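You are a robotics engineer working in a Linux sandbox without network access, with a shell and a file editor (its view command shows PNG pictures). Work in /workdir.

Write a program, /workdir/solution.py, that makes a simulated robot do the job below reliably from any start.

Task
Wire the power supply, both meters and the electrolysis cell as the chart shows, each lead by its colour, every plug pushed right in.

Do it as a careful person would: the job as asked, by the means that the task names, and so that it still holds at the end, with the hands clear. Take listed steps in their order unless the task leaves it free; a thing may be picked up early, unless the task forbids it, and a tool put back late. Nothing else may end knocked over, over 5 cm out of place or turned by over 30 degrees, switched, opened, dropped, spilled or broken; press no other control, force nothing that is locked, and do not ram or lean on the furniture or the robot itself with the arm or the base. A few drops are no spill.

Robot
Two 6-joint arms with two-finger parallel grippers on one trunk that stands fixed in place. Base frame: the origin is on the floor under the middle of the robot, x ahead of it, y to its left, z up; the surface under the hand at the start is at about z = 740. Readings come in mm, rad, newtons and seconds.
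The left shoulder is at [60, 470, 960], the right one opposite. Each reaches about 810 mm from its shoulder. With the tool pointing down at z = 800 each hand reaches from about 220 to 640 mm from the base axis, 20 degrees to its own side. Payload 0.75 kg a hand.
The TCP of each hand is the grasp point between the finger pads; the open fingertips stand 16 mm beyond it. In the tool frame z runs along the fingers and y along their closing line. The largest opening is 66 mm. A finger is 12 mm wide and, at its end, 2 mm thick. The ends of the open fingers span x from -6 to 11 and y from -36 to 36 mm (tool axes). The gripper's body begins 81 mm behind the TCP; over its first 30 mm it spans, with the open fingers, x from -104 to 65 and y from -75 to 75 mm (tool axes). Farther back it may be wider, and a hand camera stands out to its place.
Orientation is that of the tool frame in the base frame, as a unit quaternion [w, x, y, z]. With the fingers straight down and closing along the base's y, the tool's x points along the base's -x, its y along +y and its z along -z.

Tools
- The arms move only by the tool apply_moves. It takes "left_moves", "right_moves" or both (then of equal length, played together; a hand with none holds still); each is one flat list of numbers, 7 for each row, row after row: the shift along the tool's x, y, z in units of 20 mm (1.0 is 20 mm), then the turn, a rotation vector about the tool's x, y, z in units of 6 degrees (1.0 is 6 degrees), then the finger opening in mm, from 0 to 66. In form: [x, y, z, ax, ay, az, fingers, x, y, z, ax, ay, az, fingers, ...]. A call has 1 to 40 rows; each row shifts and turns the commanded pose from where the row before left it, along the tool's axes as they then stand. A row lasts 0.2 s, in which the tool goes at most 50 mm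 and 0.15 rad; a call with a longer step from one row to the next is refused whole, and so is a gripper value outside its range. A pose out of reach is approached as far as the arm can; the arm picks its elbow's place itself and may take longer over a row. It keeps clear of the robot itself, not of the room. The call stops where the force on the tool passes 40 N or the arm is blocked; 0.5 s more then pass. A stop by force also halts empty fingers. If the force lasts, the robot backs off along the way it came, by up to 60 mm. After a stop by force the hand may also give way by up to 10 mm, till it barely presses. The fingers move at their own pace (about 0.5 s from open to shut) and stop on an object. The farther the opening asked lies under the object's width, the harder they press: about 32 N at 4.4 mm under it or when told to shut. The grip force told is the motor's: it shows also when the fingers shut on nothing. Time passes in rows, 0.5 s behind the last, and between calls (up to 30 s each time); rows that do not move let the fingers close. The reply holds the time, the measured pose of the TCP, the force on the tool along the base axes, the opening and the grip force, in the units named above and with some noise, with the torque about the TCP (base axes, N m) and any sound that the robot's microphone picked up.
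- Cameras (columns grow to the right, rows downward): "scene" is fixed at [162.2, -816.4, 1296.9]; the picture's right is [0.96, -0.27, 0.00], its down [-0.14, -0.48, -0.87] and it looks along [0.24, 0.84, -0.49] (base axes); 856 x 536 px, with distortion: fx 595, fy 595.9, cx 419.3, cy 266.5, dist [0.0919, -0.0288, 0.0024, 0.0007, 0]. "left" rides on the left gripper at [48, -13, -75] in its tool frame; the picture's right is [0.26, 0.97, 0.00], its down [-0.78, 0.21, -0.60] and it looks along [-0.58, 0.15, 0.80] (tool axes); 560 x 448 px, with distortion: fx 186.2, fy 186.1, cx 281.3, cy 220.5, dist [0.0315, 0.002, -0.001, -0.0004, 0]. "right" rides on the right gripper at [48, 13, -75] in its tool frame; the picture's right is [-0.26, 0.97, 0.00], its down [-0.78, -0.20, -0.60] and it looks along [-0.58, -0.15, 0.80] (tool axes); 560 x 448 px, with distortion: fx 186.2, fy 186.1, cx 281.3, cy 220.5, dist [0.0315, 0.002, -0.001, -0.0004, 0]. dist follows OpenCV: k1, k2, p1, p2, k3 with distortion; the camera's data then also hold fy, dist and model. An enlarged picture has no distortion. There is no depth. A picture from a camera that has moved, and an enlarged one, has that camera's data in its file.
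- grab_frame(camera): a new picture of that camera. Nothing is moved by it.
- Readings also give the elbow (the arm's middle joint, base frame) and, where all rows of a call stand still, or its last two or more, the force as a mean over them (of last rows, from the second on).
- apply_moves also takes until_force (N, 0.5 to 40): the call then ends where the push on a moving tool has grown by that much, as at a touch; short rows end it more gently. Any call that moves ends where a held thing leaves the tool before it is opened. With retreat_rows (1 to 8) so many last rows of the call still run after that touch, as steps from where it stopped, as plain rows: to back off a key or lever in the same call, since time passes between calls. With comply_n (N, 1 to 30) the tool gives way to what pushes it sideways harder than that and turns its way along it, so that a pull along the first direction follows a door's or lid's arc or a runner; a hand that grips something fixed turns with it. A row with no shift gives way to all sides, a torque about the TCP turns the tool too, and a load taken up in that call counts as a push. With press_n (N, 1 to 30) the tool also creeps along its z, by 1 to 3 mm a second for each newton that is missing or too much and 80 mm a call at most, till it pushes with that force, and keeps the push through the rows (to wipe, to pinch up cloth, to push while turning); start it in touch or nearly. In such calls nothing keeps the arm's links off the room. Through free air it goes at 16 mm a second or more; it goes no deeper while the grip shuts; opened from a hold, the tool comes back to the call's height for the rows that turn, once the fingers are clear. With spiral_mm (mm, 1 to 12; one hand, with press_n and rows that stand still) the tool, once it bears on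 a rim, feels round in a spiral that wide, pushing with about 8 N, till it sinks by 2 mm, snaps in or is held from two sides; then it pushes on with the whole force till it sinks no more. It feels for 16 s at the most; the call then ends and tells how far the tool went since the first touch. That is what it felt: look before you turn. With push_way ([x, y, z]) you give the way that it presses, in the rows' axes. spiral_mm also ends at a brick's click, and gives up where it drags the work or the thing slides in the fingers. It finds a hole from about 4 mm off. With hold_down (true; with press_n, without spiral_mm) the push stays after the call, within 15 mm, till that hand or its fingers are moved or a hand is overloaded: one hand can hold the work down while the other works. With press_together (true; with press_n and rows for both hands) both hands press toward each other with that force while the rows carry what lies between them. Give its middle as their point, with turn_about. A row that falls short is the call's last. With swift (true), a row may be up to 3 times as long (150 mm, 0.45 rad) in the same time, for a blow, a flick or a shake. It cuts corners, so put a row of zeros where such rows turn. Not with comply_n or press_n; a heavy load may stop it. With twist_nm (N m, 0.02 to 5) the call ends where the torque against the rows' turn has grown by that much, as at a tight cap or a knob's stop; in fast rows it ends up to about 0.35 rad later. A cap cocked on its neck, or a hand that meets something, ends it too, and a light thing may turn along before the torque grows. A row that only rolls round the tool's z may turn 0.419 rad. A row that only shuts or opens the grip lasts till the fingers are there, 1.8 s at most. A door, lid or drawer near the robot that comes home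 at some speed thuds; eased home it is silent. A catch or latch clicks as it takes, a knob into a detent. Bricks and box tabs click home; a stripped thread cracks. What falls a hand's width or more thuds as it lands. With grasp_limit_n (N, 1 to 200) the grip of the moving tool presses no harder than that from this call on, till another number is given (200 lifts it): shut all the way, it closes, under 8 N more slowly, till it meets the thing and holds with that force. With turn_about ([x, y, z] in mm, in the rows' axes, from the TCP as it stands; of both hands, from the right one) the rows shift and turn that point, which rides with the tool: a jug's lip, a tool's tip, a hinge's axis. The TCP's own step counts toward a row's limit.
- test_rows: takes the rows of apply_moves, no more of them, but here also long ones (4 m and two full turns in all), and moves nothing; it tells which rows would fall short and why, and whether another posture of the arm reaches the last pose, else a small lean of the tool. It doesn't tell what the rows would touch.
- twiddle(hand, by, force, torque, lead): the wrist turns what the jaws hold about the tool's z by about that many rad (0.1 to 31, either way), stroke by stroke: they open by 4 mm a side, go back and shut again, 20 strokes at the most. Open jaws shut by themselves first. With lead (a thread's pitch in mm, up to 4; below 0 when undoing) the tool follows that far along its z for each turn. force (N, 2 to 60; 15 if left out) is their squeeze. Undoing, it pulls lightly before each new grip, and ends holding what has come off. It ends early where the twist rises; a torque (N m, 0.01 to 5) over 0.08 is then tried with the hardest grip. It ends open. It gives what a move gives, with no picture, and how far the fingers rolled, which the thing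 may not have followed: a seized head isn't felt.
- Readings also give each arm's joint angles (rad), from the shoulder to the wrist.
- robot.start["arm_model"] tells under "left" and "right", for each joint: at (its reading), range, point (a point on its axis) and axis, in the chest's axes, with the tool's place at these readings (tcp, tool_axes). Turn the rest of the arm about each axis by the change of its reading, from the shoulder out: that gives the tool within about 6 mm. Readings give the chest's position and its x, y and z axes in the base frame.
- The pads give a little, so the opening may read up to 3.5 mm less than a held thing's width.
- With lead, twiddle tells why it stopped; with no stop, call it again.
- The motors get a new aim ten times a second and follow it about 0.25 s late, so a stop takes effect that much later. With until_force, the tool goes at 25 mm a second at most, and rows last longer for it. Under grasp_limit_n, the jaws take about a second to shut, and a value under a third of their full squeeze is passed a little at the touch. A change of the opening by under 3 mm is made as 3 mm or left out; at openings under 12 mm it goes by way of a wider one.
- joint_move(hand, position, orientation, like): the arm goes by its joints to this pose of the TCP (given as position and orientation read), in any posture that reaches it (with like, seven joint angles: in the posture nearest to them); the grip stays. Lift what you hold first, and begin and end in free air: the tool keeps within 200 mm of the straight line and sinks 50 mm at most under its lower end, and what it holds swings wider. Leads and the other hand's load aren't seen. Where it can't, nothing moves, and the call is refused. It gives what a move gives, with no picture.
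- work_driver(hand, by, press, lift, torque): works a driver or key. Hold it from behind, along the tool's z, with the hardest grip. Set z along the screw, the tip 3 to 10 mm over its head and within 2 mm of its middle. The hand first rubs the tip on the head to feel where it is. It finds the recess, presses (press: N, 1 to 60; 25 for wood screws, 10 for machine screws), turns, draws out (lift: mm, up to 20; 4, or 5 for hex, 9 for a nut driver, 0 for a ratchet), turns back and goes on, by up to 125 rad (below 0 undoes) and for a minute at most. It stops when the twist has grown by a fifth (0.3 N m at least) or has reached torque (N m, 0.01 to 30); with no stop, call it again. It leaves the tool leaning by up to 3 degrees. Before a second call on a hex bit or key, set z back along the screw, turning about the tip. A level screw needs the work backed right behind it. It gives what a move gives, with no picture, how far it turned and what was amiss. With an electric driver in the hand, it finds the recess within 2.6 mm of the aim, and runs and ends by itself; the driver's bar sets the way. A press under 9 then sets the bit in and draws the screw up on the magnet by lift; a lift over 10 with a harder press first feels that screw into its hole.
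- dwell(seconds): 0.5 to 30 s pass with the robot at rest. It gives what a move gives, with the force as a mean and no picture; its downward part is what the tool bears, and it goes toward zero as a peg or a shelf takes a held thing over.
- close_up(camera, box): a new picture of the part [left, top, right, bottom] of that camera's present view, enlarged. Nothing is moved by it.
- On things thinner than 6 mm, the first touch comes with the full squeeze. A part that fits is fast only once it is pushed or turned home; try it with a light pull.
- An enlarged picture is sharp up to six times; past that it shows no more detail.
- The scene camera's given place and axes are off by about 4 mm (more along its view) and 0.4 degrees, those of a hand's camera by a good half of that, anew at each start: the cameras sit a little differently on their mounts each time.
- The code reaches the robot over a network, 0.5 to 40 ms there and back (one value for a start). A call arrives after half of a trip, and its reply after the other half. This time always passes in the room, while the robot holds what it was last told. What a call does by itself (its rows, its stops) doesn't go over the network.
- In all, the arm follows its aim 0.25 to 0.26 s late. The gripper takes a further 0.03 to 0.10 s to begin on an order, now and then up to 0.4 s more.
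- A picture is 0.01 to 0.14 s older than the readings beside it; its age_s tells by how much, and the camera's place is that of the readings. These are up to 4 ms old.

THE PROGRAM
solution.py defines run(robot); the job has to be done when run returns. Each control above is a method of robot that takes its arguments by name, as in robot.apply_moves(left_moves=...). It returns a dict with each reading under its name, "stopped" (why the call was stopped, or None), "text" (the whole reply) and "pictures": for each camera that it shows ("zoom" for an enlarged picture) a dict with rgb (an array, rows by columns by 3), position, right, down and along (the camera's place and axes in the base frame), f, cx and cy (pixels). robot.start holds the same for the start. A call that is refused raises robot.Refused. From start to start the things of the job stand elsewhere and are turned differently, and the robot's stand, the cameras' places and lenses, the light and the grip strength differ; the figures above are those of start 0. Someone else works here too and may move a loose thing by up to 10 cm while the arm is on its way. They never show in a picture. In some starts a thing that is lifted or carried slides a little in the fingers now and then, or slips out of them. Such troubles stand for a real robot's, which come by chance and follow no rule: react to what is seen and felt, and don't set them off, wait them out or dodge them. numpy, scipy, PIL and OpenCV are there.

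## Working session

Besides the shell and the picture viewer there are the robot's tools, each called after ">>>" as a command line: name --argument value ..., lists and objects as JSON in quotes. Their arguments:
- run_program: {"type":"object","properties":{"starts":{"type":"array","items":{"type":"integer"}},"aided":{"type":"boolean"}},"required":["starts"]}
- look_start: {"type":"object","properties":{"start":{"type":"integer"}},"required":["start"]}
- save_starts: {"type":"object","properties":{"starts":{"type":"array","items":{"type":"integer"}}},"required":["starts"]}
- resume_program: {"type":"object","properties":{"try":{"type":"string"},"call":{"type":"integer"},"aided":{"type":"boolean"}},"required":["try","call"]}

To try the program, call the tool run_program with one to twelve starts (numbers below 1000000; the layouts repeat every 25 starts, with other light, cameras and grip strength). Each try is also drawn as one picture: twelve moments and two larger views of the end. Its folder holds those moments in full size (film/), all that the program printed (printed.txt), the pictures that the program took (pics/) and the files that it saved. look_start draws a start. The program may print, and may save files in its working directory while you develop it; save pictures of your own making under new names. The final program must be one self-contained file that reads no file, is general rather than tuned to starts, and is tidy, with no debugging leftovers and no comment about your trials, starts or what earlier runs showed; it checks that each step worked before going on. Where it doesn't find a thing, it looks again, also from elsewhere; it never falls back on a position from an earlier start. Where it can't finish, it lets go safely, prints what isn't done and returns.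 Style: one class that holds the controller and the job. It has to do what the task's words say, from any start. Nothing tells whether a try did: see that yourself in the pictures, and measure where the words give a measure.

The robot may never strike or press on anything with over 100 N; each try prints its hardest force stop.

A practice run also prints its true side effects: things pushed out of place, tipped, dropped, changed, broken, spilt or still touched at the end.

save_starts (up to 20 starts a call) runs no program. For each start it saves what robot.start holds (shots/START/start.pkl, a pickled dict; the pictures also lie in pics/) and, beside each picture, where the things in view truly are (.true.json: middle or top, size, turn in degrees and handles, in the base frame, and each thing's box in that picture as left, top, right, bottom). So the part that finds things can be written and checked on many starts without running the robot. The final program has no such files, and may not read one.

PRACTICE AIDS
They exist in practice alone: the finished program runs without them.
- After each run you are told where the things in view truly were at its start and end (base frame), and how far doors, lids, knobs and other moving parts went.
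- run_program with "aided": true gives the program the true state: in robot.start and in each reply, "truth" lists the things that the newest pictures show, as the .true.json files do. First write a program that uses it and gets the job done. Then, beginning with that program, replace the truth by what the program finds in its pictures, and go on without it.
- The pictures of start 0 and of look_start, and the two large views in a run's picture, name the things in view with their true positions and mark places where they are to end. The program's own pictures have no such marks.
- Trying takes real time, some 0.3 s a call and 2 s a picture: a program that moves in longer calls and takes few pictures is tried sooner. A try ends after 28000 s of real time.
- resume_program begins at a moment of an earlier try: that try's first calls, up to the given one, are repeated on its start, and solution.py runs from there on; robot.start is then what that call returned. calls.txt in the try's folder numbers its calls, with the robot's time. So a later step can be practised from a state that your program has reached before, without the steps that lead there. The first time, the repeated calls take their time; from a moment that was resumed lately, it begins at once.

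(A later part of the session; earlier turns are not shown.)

View /workdir/v/m.png

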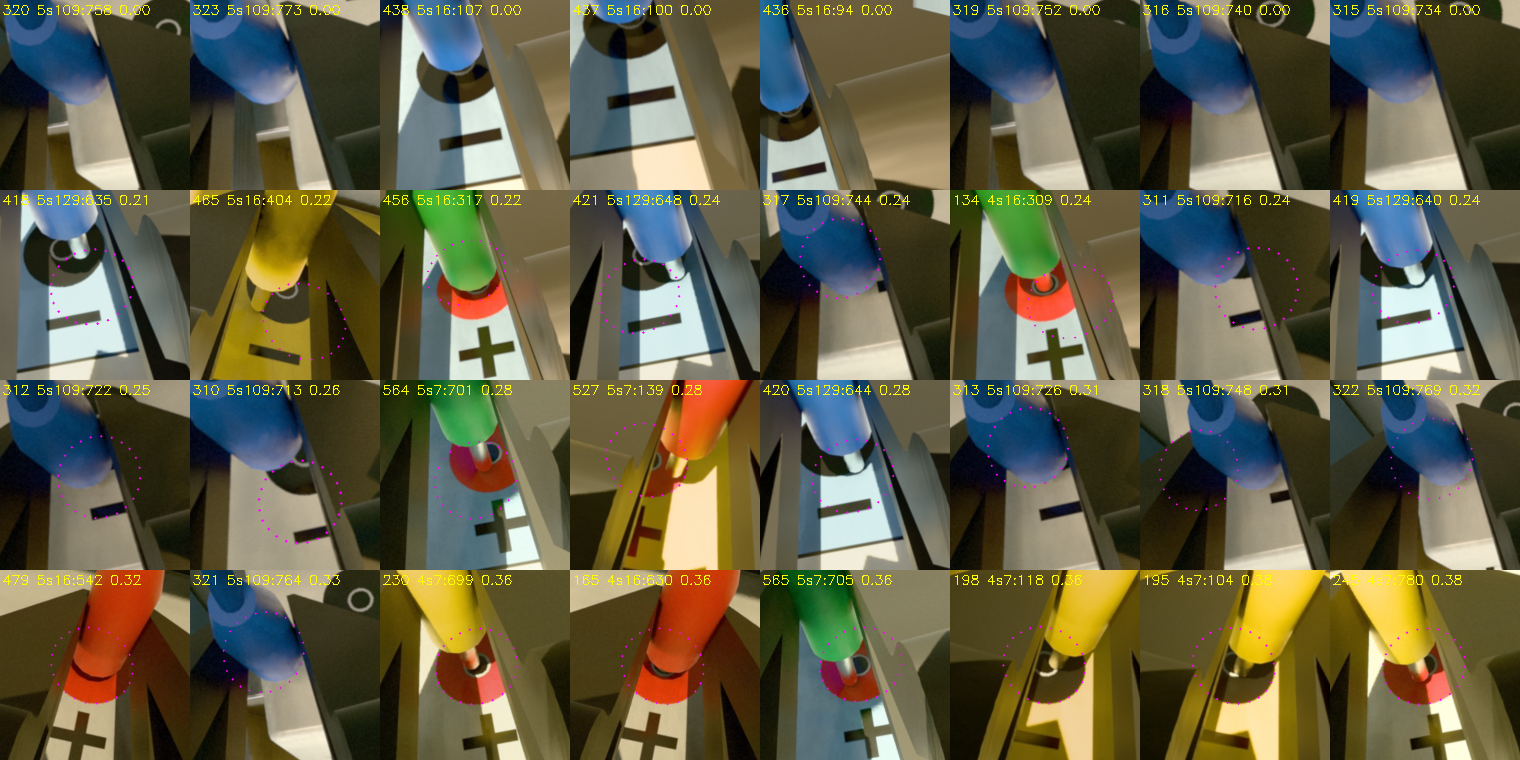

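```bash
cd /workdir && wc -l sol.py && sed -n 1,480p sol.py
```

```text
1420 sol.py
"""Wires the power supply, both meters and the electrolysis cell as the chart shows.

Lengths are in mm, forces in N and angles in rad unless they are named tilt, roll or degrees.
A pose is a pair (position, axes). A plug is a pair (middle, direction of its pin).
"""
from collections import Counter, namedtuple
from functools import lru_cache
from itertools import chain, islice, product
from types import SimpleNamespace as Record

import cv2
import numpy as np
from scipy.ndimage import distance_transform_edt, gaussian_filter1d, maximum_filter

UP = np.array([0.0, 0.0, 1.0])
TABLE = 740.0
WORKSPACE = (250, -570), (620, 580)          # corners of the table's part where plugs can lie

# Devices from left to right. Sockets: (offset to the left of the middle, is red).
# Solids: (from, to behind the face, half width, height).
METER = dict(sockets=((24, True), (-24, False)), solids=((0, 120, 55, 122),))
DEVICES = {
    "supply": Record(sockets=((22, False), (-22, True)), solids=((0, 120, 80, 112),)),
    "ammeter": Record(**METER),
    "cell": Record(sockets=((66, True), (26, True), (-26, False), (-66, False)),
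                   solids=((0, 120, 95, 70), (32, 120, 85, 148))),
    "voltmeter": Record(**METER),
}
# The chart: the two sockets of each lead, the left one first.
CHART = {
    "black": (("supply", 0), ("cell", 2)),
    "green": (("cell", 1), ("voltmeter", 0)),
    "blue": (("cell", 3), ("voltmeter", 1)),
    "yellow": (("ammeter", 1), ("cell", 0)),
    "red": (("supply", 1), ("ammeter", 0)),
}
COLOURS = {socket: colour for colour, sockets in CHART.items() for socket in sockets}
CORD_LENGTHS = {"black": 710, "green": 305, "blue": 305, "yellow": 305, "red": 305}
SOCKET_Z = TABLE + 35
PIVOT = 115.0                                # a pushed device turns about a point so far behind
DISC = 9.5                                   # radius of the coloured disc round a socket

PLUG_RINGS = ((-27, 3.5), (-17, 6), (11, 6))  # the body: (place along the plug, radius)
PLUG_BODY = np.array([list(product(np.arange(-14.0, 9, 2), (-3, 0, 3), [0]))])
PLUG_Z = TABLE + 6
TIP, PIN = 27.0, 16.0                        # place of the pin's tip, length of the pin
HANDLE = -8.0                                # where the fingers take a plug
NEARER = 0.02                                # a held plug is that much nearer than it looks
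SURE = 0.3                                   # quality of a sighting that leaves no doubt
# Where the pin is aimed, try by try: to the arm's own side of the hole and above it. A hand that is
# held up slips inward and down.
AIMS = ((0.3, 1.0), (0.3, 2.2), (0.3, -0.1), (1.6, 1.2), (-0.9, 1.2))

# The fingers lean ahead by tilt, are turned to the plug by turn and lean sideways by roll degrees,
# and they take it forward mm nearer to its pin than usual.
Grasp = namedtuple("Grasp", "tilt turn roll forward", defaults=(0, 0, 0))
TILTS = (15, 20, 25, 30, 38)

PAD = np.array([2.5, 0.0, 12.5])             # the point between the pads that holds it
HAND_BOXES = (((-125, -65), (-27, 27), (-128, -83)), ((-40, 22), (-77, 77), (-100, -80)),
              ((-22, 22), (-77, 77), (-80, -68)), ((38, 66), (-28, 28), (-92, -68)),
              ((-24, 28), (-32, 32), (-60, -48)), ((-3, 9), (-14, 14), (0, 16)),
              ((-35, 35), (-35, 35), (-210, -128)))
HAND_POINTS = np.array([point for box in HAND_BOXES
                        for point in product(*(np.linspace(*side, 3) for side in box))])
FINGER_POINTS = np.array(list(product((-2, 7), (-13, 13), np.arange(-50, 17, 6))))
JOINTS = [0, 1, 3, 4, 5, 6]
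STIFFNESS = np.array([70, 200, 280, 50, 200, 20]) * 1e3   # N mm per rad
SLACK = np.array([3, 12, 5, 3, 4, 2]) * 1e-3              # how far friction makes a joint trail
SAG = np.array([0, 6, 0, 0, 0, 0]) * 1e-3
# What a hand may be off by: three shifts, six joint angles and the size its camera sees discs in.
HAND_DOUBT = np.r_[4, 4, 4, np.radians([2, 1, 1, 3, 2, 2.5]), 0.01]
HAND_DRIFT = np.r_[1.5, 1.5, 1.5, np.radians([0.3] * 6), 0.003]   # its change over 200 mm
TOUCH = 9.0                                  # so much more force than before is a firm touch
SHUT, AJAR, NARROW, OPEN, WIDE = 0.0, 4.0, 18.0, 24.0, 66.0


class Trouble(Exception):
    """A step did not work."""


def unit(vector):
    return vector / np.linalg.norm(vector, axis=-1, keepdims=True)


def rotation(vector):
    return cv2.Rodrigues(np.asarray(vector, float))[0]


def turn_of(matrix):
    return cv2.Rodrigues(matrix)[0].ravel()


def level(heading):
    return np.array([np.cos(heading), np.sin(heading), 0.0])


def heading_of(direction):
    return np.arctan2(direction[1], direction[0])


def axes_along(direction):
    """Rows: the direction, its left and its top."""
    left = unit(np.cross(UP, direction))
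    return np.array([direction, left, np.cross(direction, left)])


def hand_axes(tilt, heading=0.0):
    """The fingers point down and lean toward the heading by tilt degrees."""
    return rotation(UP * heading) @ rotation([0, np.pi - np.radians(tilt), 0])


def poses_between(start, end, step, angle):
    turn = turn_of(start[1].T @ end[1])
    count = int(max(np.linalg.norm(end[0] - start[0]) / step, np.linalg.norm(turn) / angle)) + 1
    return [(start[0] + (end[0] - start[0]) * part, start[1] @ rotation(turn * part))
            for part in np.arange(1, count + 1) / count]


def forward(arm, joints):
    """The tool's position, axes and Jacobian at these joint readings."""
    turn, shift, axes, points = np.eye(3), np.zeros(3), [], []
    for axis, point, angle in zip(arm.axes, arm.points, joints - arm.home):
        axes.append(turn @ axis)
        points.append(turn @ point + shift)
        joint = rotation(axis * angle)
        shift, turn = shift + turn @ (point - joint @ point), turn @ joint
    tcp, axes = turn @ arm.tool[0] + shift, np.array(axes)
    return tcp, turn @ arm.tool[1], np.vstack([np.cross(axes, tcp - np.array(points)).T, axes.T])


def corrected(position, axes, jacobian, error):
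    """Where a tool truly is that reads so."""
    return position + error[:3], rotation(jacobian[3:] @ error[3:9]) @ axes


def inverse(arm, pose, joints, error=np.zeros(9)):
    """The joint readings near the given ones that bring the tool to the pose, or None."""
    for _ in range(40):
        state = forward(arm, joints)
        position, axes = corrected(*state, error)
        miss = np.r_[pose[0] - position, turn_of(pose[1] @ axes.T)]
        if np.linalg.norm(miss[:3]) + 200 * np.linalg.norm(miss[3:]) < 0.02:
            return joints
        step = np.linalg.lstsq(state[2], miss, rcond=None)[0]
        joints = joints + step / max(1.0, np.abs(step).max() / 0.3)
    return None


def room(arm, joints):
    """How far the joint nearest to its end still is from it."""
    return np.minimum(joints - arm.limits[:, 0], arm.limits[:, 1] - joints).min()


def project(view, points):
    local = (points - view.position) @ view.axes
    return view.focus * local[..., :2] / np.maximum(local[..., 2:], 1e-3) + view.centre


def sample(image, pixels):
    pixels = np.clip(pixels, -9, 9999).astype(np.float32)
    return cv2.remap(image, pixels[..., 0], pixels[..., 1], cv2.INTER_LINEAR,
                     borderMode=cv2.BORDER_CONSTANT, borderValue=(np.nan,) * 3)


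def likeness(image, colour):
    """How much each pixel has of a lead's colour."""
    red, green, blue = np.moveaxis(image, -1, 0)
    return {"red": lambda: red - np.maximum(green, blue),
            "green": lambda: green - np.maximum(red, blue),
            "blue": lambda: blue - np.maximum(red, green),
            "yellow": lambda: np.minimum(red, green) - blue - np.abs(red - green),
            "black": lambda: -image.mean(-1)}[colour]()


def slopes(profiles):
    return np.nan_to_num(gaussian_filter1d(profiles, 1.5, order=1, axis=1, mode="nearest"))


def peaks(responses, places):
    """Where each row of responses is greatest, between the samples, and how great it is."""
    rows = np.arange(len(responses))
    best = np.clip(responses.argmax(1), 1, len(places) - 2)
    before, top, after = (responses[rows, best + step] for step in (-1, 0, 1))
    between = 0.5 * (before - after) / np.minimum(before - 2 * top + after, -1e-9)
    return places[best] + np.clip(between, -1, 1) * (places[1] - places[0]), top


def fit_disc(view, centre, side, radius, share):
    """Fits a circle to the rim of a socket's disc, of which that share has to show."""
    angles = np.arange(72) * np.pi / 36
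    spokes = np.outer(np.cos(angles), side) + np.outer(np.sin(angles), UP)
    terms = np.c_[np.ones(72), np.cos(angles), np.sin(angles), np.cos(2 * angles), np.sin(2 * angles)]
    restraint, given = np.diag(np.array([30, 0, 0, 20, 20]) * (1 - share) ** 3 + 0.05), radius
    green = np.ascontiguousarray(view.rgb[..., 1])
    for reach in (0.25, 0.18, 0.12):
        parts = np.linspace(-0.2, 0.2, 31)
        radii = radius * (1 + parts)
        profiles = sample(green, project(view, centre + spokes[:, None] * radii[:, None]))
        rises = slopes(profiles / (profiles.mean(1, keepdims=True) + 10))
        rim, rise = peaks(rises * np.exp(-(parts / reach) ** 2), radii)
        seen = np.clip(rise / (0.3 * np.percentile(rise, 85) + 1e-6), 0, 1) ** 2
        misses = rim - radius
        for scale in (1.0, 0.5, 0.3, 0.15, 0.15):
            weights = seen / (1 + (misses / scale) ** 2)
            change = np.linalg.solve(terms.T * weights @ terms + restraint,
                                     terms.T * weights @ (rim - radius) + restraint[0] * (given - radius))
            misses = rim - radius - terms @ change
        centre, radius = centre + change[1] * side + change[2] * UP, radius + change[0]
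    on_rim = (np.abs(misses) < 0.3) & (seen > 0.5)
    if on_rim.mean() < share:
        return None
    inside = project(view, centre + spokes[on_rim, None] * 0.8 * radius)
    red, green, _ = sample(view.log, inside)[:, 0].T
    return Record(place=view.position + (centre - view.position) * DISC / radius, centre=centre,
                  redness=red - green, share=on_rim.mean(), view=view)


def suits(disc, red):
    """Whether a disc can be a red socket's, or a black one's, which may mirror something red."""
    return np.nanmedian(disc.redness) > 0.4 if red else np.nanpercentile(disc.redness, 25) < 0.55


def find_discs(view, origin, side, span, radii, share):
    """The sockets' discs on an upright plane, within span (sideways, upward) of its origin."""
    step = 0.8
    across, upward = (np.arange(-half - 15, half + 15, step) for half in span)
    points = origin + across[None, :, None] * side + upward[:, None, None] * UP
    plane = sample(np.ascontiguousarray(view.log[..., 1]), project(view, points))

    def shifted(offset):
        move = np.float32([[1, 0, -offset[0] / step], [0, 1, -offset[1] / step]])
        return cv2.warpAffine(plane, move, plane.shape[::-1], borderValue=np.nan)

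    spokes = [level(angle)[:2] for angle in np.arange(16) * np.pi / 8]
    scores = []
    for radius in radii:
        rises = [shifted(1.12 * radius * spoke) - shifted(0.86 * radius * spoke) for spoke in spokes]
        rises = np.sort(np.tanh(np.nan_to_num(rises) / 0.5), 0)[::-1]
        scores.append(rises[int(share * 10):max(10, int(share * 16) + 2)].mean(0))
    score = np.max(scores, 0)
    score[np.abs(upward) > span[1]] = score[:, np.abs(across) > span[0]] = 0
    found = []
    tops = zip(*np.nonzero((score > 0.2) & (score == maximum_filter(score, 9))))
    for top in sorted(tops, key=lambda top: -score[top])[:16]:
        radius = radii[np.argmax([layer[top] for layer in scores])]
        disc = fit_disc(view, points[top], side, radius, share)
        if disc and all(np.linalg.norm(disc.centre - other.centre) > DISC for other in found):
            found.append(disc)
    return found


def name_discs(discs, cell):
    """Tells the devices by their sockets' colours, and the meters by their side of the cell."""
    groups, named = [], {}
    for disc in sorted(discs, key=lambda disc: -disc.centre[1]):
        if groups and np.linalg.norm(disc.place - groups[-1][-1].place) < 68:
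            groups[-1].append(disc)
        else:
            groups.append([disc])
    for name, group in product(("cell", "supply", "ammeter", "voltmeter"), groups):
        offsets, reds = zip(*DEVICES[name].sockets)
        width = np.linalg.norm(group[0].place - group[-1].place) / (offsets[0] - offsets[-1])
        y = np.mean([disc.place[1] for disc in group])
        stands = {"ammeter": 120 < y - cell < 280, "voltmeter": 120 < cell - y < 280,
                  "supply": not y - cell < 200, "cell": True}[name]
        if stands and len(group) == len(reds) and all(map(suits, group, reds)) and 0.7 < width < 1.3:
            named.update({(name, index): disc for index, disc in enumerate(group)})
            cell = y if name == "cell" else cell
    return named


def plug_surface():
    angles = np.arange(32) * np.pi / 16
    return np.vstack([np.c_[np.full(32, place), radius * np.cos(angles), radius * np.sin(angles)]
                      for place, radius in PLUG_RINGS])


PLUG_SURFACE = plug_surface()


def outline(view, plug, count, visible=None):
    """Points on a plug's outline (in its own axes), and the outward normals in the picture."""
    pixels = project(view, plug[0] + PLUG_SURFACE @ axes_along(plug[1]))
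    hull = cv2.convexHull(pixels.astype(np.float32), returnPoints=False)[:, 0]
    hull = np.r_[hull, hull[0]]
    sides = np.diff(pixels[hull], axis=0)
    run = np.r_[0, np.cumsum(np.linalg.norm(sides, axis=1))]
    marks = (np.arange(count) + 0.5) * run[-1] / count
    points = np.array([np.interp(marks, run, column) for column in PLUG_SURFACE[hull].T]).T
    normals = unit(sides[np.searchsorted(run, marks) - 1])[:, ::-1] * [1, -1]
    keep = visible(points) if visible else slice(None)
    return points[keep], normals[keep]


def varied(plug, change):
    """The plug shifted along its own three axes and turned to the left and upward."""
    axes = axes_along(plug[1])
    return plug[0] + change[:3] @ axes, unit(np.r_[1, change[3:]] @ axes)


def plug_pixels(view, plug, points):
    return project(view, plug[0] + points @ axes_along(plug[1]))


def best_start(view, colour, plug, along, across, degrees, visible=None):
    """The pose near the given one at which a plug's outline parts its colour best from the rest."""
    points, normals = outline(view, plug, 40, visible)
    margin = normals * 1.3 * view.focus[0] / np.linalg.norm(plug[0] - view.position)
    image, trials = likeness(view.log, colour), []
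    shifts = np.array(list(product(along, across, [0]))) @ axes_along(plug[1])
    for turn in np.radians(degrees):
        direction = varied(plug, np.array([0, 0, 0, np.tan(turn), 0]))[1]
        pixels = project(view, plug[0] + shifts[:, None] + points @ axes_along(direction))
        steps = np.nan_to_num(sample(image, pixels - margin) - sample(image, pixels + margin))
        scores = np.tanh(steps / 0.6).mean(1)
        trials.append((scores.max(), (plug[0] + shifts[scores.argmax()], direction)))
    return max(trials, key=lambda trial: trial[0])


def fit_plug(view, colour, expected, doubt, start=None, visible=None):
    """Fits a plug's outline. Gives the plug and the share of the outline that lies on edges."""
    axes, plug = axes_along(expected[1]), start or expected
    change = np.r_[axes @ (plug[0] - expected[0]), axes[1:] @ plug[1] / (axes[0] @ plug[1])]
    scale = view.focus[0] / ((plug[0] - view.position) @ view.axes[:, 2])
    for reach, image in ((3.0, view.log), (2.0, view.log), (1.5, view.rgb), (2.0, view.rgb)):
        points, normals = outline(view, plug, 80, visible)
        pixels = plug_pixels(view, plug, points)
        offsets = np.linspace(-reach, reach, 25)
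        profiles = sample(image, pixels[:, None] + normals[:, None] * offsets[:, None] * scale)
        edges, rise = peaks(-slopes(likeness(profiles, colour)), offsets)
        seen = np.clip(rise / (0.3 * np.percentile(rise, 75) + 1e-6), 0, 1) ** 2
        slope = np.array([((plug_pixels(view, varied(expected, change + step), points) - pixels)
                           * normals).sum(1) for step in np.eye(5) * 1e-3]).T / (1e-3 * scale)
        step = np.zeros(5)
        for spread in (1.5, 0.8, 0.4, 0.25, 0.25):
            weights = seen / (1 + ((edges - slope @ step) / spread) ** 2) / 0.4 ** 2
            step = np.linalg.solve(slope.T * weights @ slope + np.diag(doubt ** -2.0),
                                   slope.T * weights @ edges - change / doubt ** 2)
        change = change + step
        plug = varied(expected, change)
    misses, tolerance = edges - slope @ step, 0.25 + 0.6 / scale
    shadow = (colour == "black") & (misses > 0) & (misses < 2)
    return plug, np.mean(np.maximum(np.abs(misses) < tolerance, 0.5 * shadow) * (seen > 0.3))


def cord_contrast(view, colour, plug):
    """How plainly a cord of the colour leaves the plug's tail."""
    axes, image, best = axes_along(plug[1]), likeness(view.log, colour), 0.0
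    run = np.arange(4.0, 30.0, 2.0)
    for bend in np.linspace(-0.7, 0.7, 15):
        points = np.c_[-TIP - run, bend * run * (0.5 + run / 60), -0.1 * run]
        middle, *sides = (sample(image, project(view, plug[0] + (points + [0, aside, 0]) @ axes)[None])
                          for aside in (0, -4.5, 4.5))
        best = max(best, np.tanh(np.nan_to_num(middle - np.maximum(*sides)) / 0.4).mean())
    return best


def colour_of(view, plug):
    """The colour of a plug that lies on the table, judged against the table beside it."""
    beside = np.hstack([PLUG_BODY * [1, 0.7, 1] + [0, aside, 0] for aside in (-16, 16)])
    body, table = (np.nanmedian(sample(view.log, plug_pixels(view, plug, points))[0], 0)
                   for points in (PLUG_BODY, beside))
    hue = max(("red", "yellow", "green", "blue"), key=lambda colour: likeness(body - table, colour))
    if (table - body).min() > 0.45 and (hue == "yellow" or likeness(body - table, hue) < 0.6):
        return "black"
    return hue if likeness(body - table, hue) > 0.35 else None


def band_means(plane, step, heading, half_length, middles):
    """A picture's means over narrow bands of one heading that pass so far beside each pixel."""
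    y, x = np.mgrid[-12:13, -12:13] * step
    along, across = (x * way[0] + y * way[1] for way in axes_along(level(heading))[:2])
    bands = [(np.abs(along) < half_length) & (np.abs(across - middle) < 1.07 * step) for middle in middles]
    return [cv2.filter2D(plane, -1, np.float32(band / band.sum())) for band in bands]


def overlain(view, colour, plug):
    """How plainly another lead's cord runs along a plug, where the fingers would enclose it."""
    step = 1.0
    along, aside = np.meshgrid(np.arange(-40, 35, step), np.arange(-24, 24, step))
    pixels = project(view, plug[0] + np.dstack([along, aside, 0 * along + 8]) @ axes_along(plug[1]))
    between, best = (np.abs(along + 5) < 17) & (np.abs(aside) < 8), 0.0
    for other, heading in product(set(CHART) - {colour}, np.linspace(-0.8, 0.8, 9)):
        plane = np.nan_to_num(sample(likeness(view.log, other), pixels))
        middle, *sides = band_means(plane, step, heading, 9, (0, -5, 5))
        best = max(best, (middle - np.maximum(*sides))[between].max())
    return best


def uncrossed(view, colour):
    """The view with the other coloured leads painted over by what is next to them."""
    tint = view.log - np.median(view.log[::8, ::8], (0, 1))
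    foreign = np.any([(likeness(tint, other) > 0.4) & ((other != "yellow") | (tint[..., 0] > -0.25))
                      for other in set(CHART) - {colour, "black"}], 0)
    foreign = cv2.dilate(foreign.astype(np.uint8), np.ones((5, 5)))
    nearest = tuple(distance_transform_edt(foreign, return_distances=False, return_indices=True))
    return Record(**{**vars(view), "rgb": view.rgb[nearest], "log": view.log[nearest],
                     "painted": np.float32(foreign)})


def find_plugs(view, colour, low, high, hidden, least_contrast, likely=level(0)):
    """The plugs of a colour on the table between two corners, as (quality, plug), best first."""
    step, view = 1.5, uncrossed(view, colour)
    grid = np.meshgrid(np.arange(low[0], high[0], step), np.arange(low[1], high[1], step))
    points = np.stack([*grid, np.full(grid[0].shape, PLUG_Z)], -1)
    plane = sample(np.where(hidden, np.float32(np.nan), likeness(view.log, colour)),
                   project(view, points))
    shown = np.isfinite(plane)
    if shown.mean() < 0.02:
        return []
    plane[~shown] = np.median(plane[shown])
    headings, scores = np.arange(15) * np.pi / 15, []
    for heading in headings:
        means = band_means(plane, step, heading, 13, (3, -3, 11, -11))
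        scores.append(np.minimum(*means[:2]) - (means[2] + means[3]) / 2)
    score, found = np.max(scores, 0) * shown, []
    tops = zip(*np.nonzero((score > 0.15) & (score == maximum_filter(score, 9))))
    for top in sorted(tops, key=lambda top: -score[top])[:6]:
        way = level(headings[np.argmax([layer[top] for layer in scores])])
        for sign in (1, -1):
            contrast, start = best_start(view, colour, (points[top], way * sign), np.arange(-12, 16, 1.5),
                                         np.arange(-3, 3.1, 1), np.arange(-15, 16, 5))
            if contrast > least_contrast:
                plug, share = fit_plug(view, colour, start, np.array([5, 5, 0.3, 0.3, 0.01]))
                if share > 0.3 and colour_of(view, plug) == colour:
                    painted = np.nanmean(sample(view.painted, plug_pixels(view, plug, PLUG_BODY)))
                    found.append((share * contrast * (0.3 + 0.7 * cord_contrast(view, colour, plug))
                                  * min(1, 1.4 - 1.35 * painted) * (0.75 + 0.25 * plug[1] @ likely), plug))
    return distinct(found)


def coincide(plug, other):
    return np.linalg.norm(axes_along(other[1]) @ (plug[0] - other[0]) / [32, 19, 20]) < 1


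def distinct(sightings):
    """The best of each group of sightings that show the same plug, best first."""
    kept = []
    for quality, plug in sorted(sightings, key=lambda sighting: -sighting[0]):
        if not any(coincide(plug, other) for _, other in kept):
            kept.append((quality, plug))
    return kept


def pooled(sightings):
    """The plugs seen from several places; sightings that agree back each other."""
    return distinct([(0.5 * quality + 0.5 * sum(backing for backing, other in sightings
                                                if coincide(plug, other) and plug[1] @ other[1] > 0.9), plug)
                     for quality, plug in sightings])


def lead_between(plugs, length):
    """Points 4 mm apart on a lead as it is likely to lie between its two plugs."""
    t = np.linspace(0, 1, 41)[:, None]
    bulge = 3 * (length / 300) ** 2                      # a long cord lies in a squarer loop
    weights = np.hstack([(1 - t) ** 3, bulge * t * (1 - t) ** 2, bulge * t ** 2 * (1 - t), t ** 3])
    for reach in np.arange(10, length, 8):
        corners = [plugs[end][0] - (TIP + back) * plugs[end][1]
                   for end, back in ((0, 0), (0, reach), (1, reach), (1, 0))]
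        cord = weights @ corners / weights.sum(1, keepdims=True)
        if np.linalg.norm(np.diff(cord, axis=0), axis=1).sum() > length:
            break
    line = np.vstack([plugs[0][0] + TIP * plugs[0][1], cord, plugs[1][0] + TIP * plugs[1][1]])
    run = np.r_[0, np.cumsum(np.linalg.norm(np.diff(line, axis=0), axis=1))]
    return np.array([np.interp(np.arange(0, run[-1], 4), run, column) for column in line.T]).T


def cover(plug, points):
    """About how many mm of the lead through these points run over a plug that lies on the table."""
    along, aside, _ = ((points - plug[0]) @ axes_along(plug[1]).T).T
    return 4 * np.sum(np.exp(-(aside / 16) ** 2 - ((along + 5) / 30) ** 4))


class Wiring:
    """Controls the two arms and does the job."""

    def __init__(self, robot):
        self.robot, self.reading = robot, robot.start
        # The filter's state: (x, y, heading) of each device's face, then each hand's error.
```

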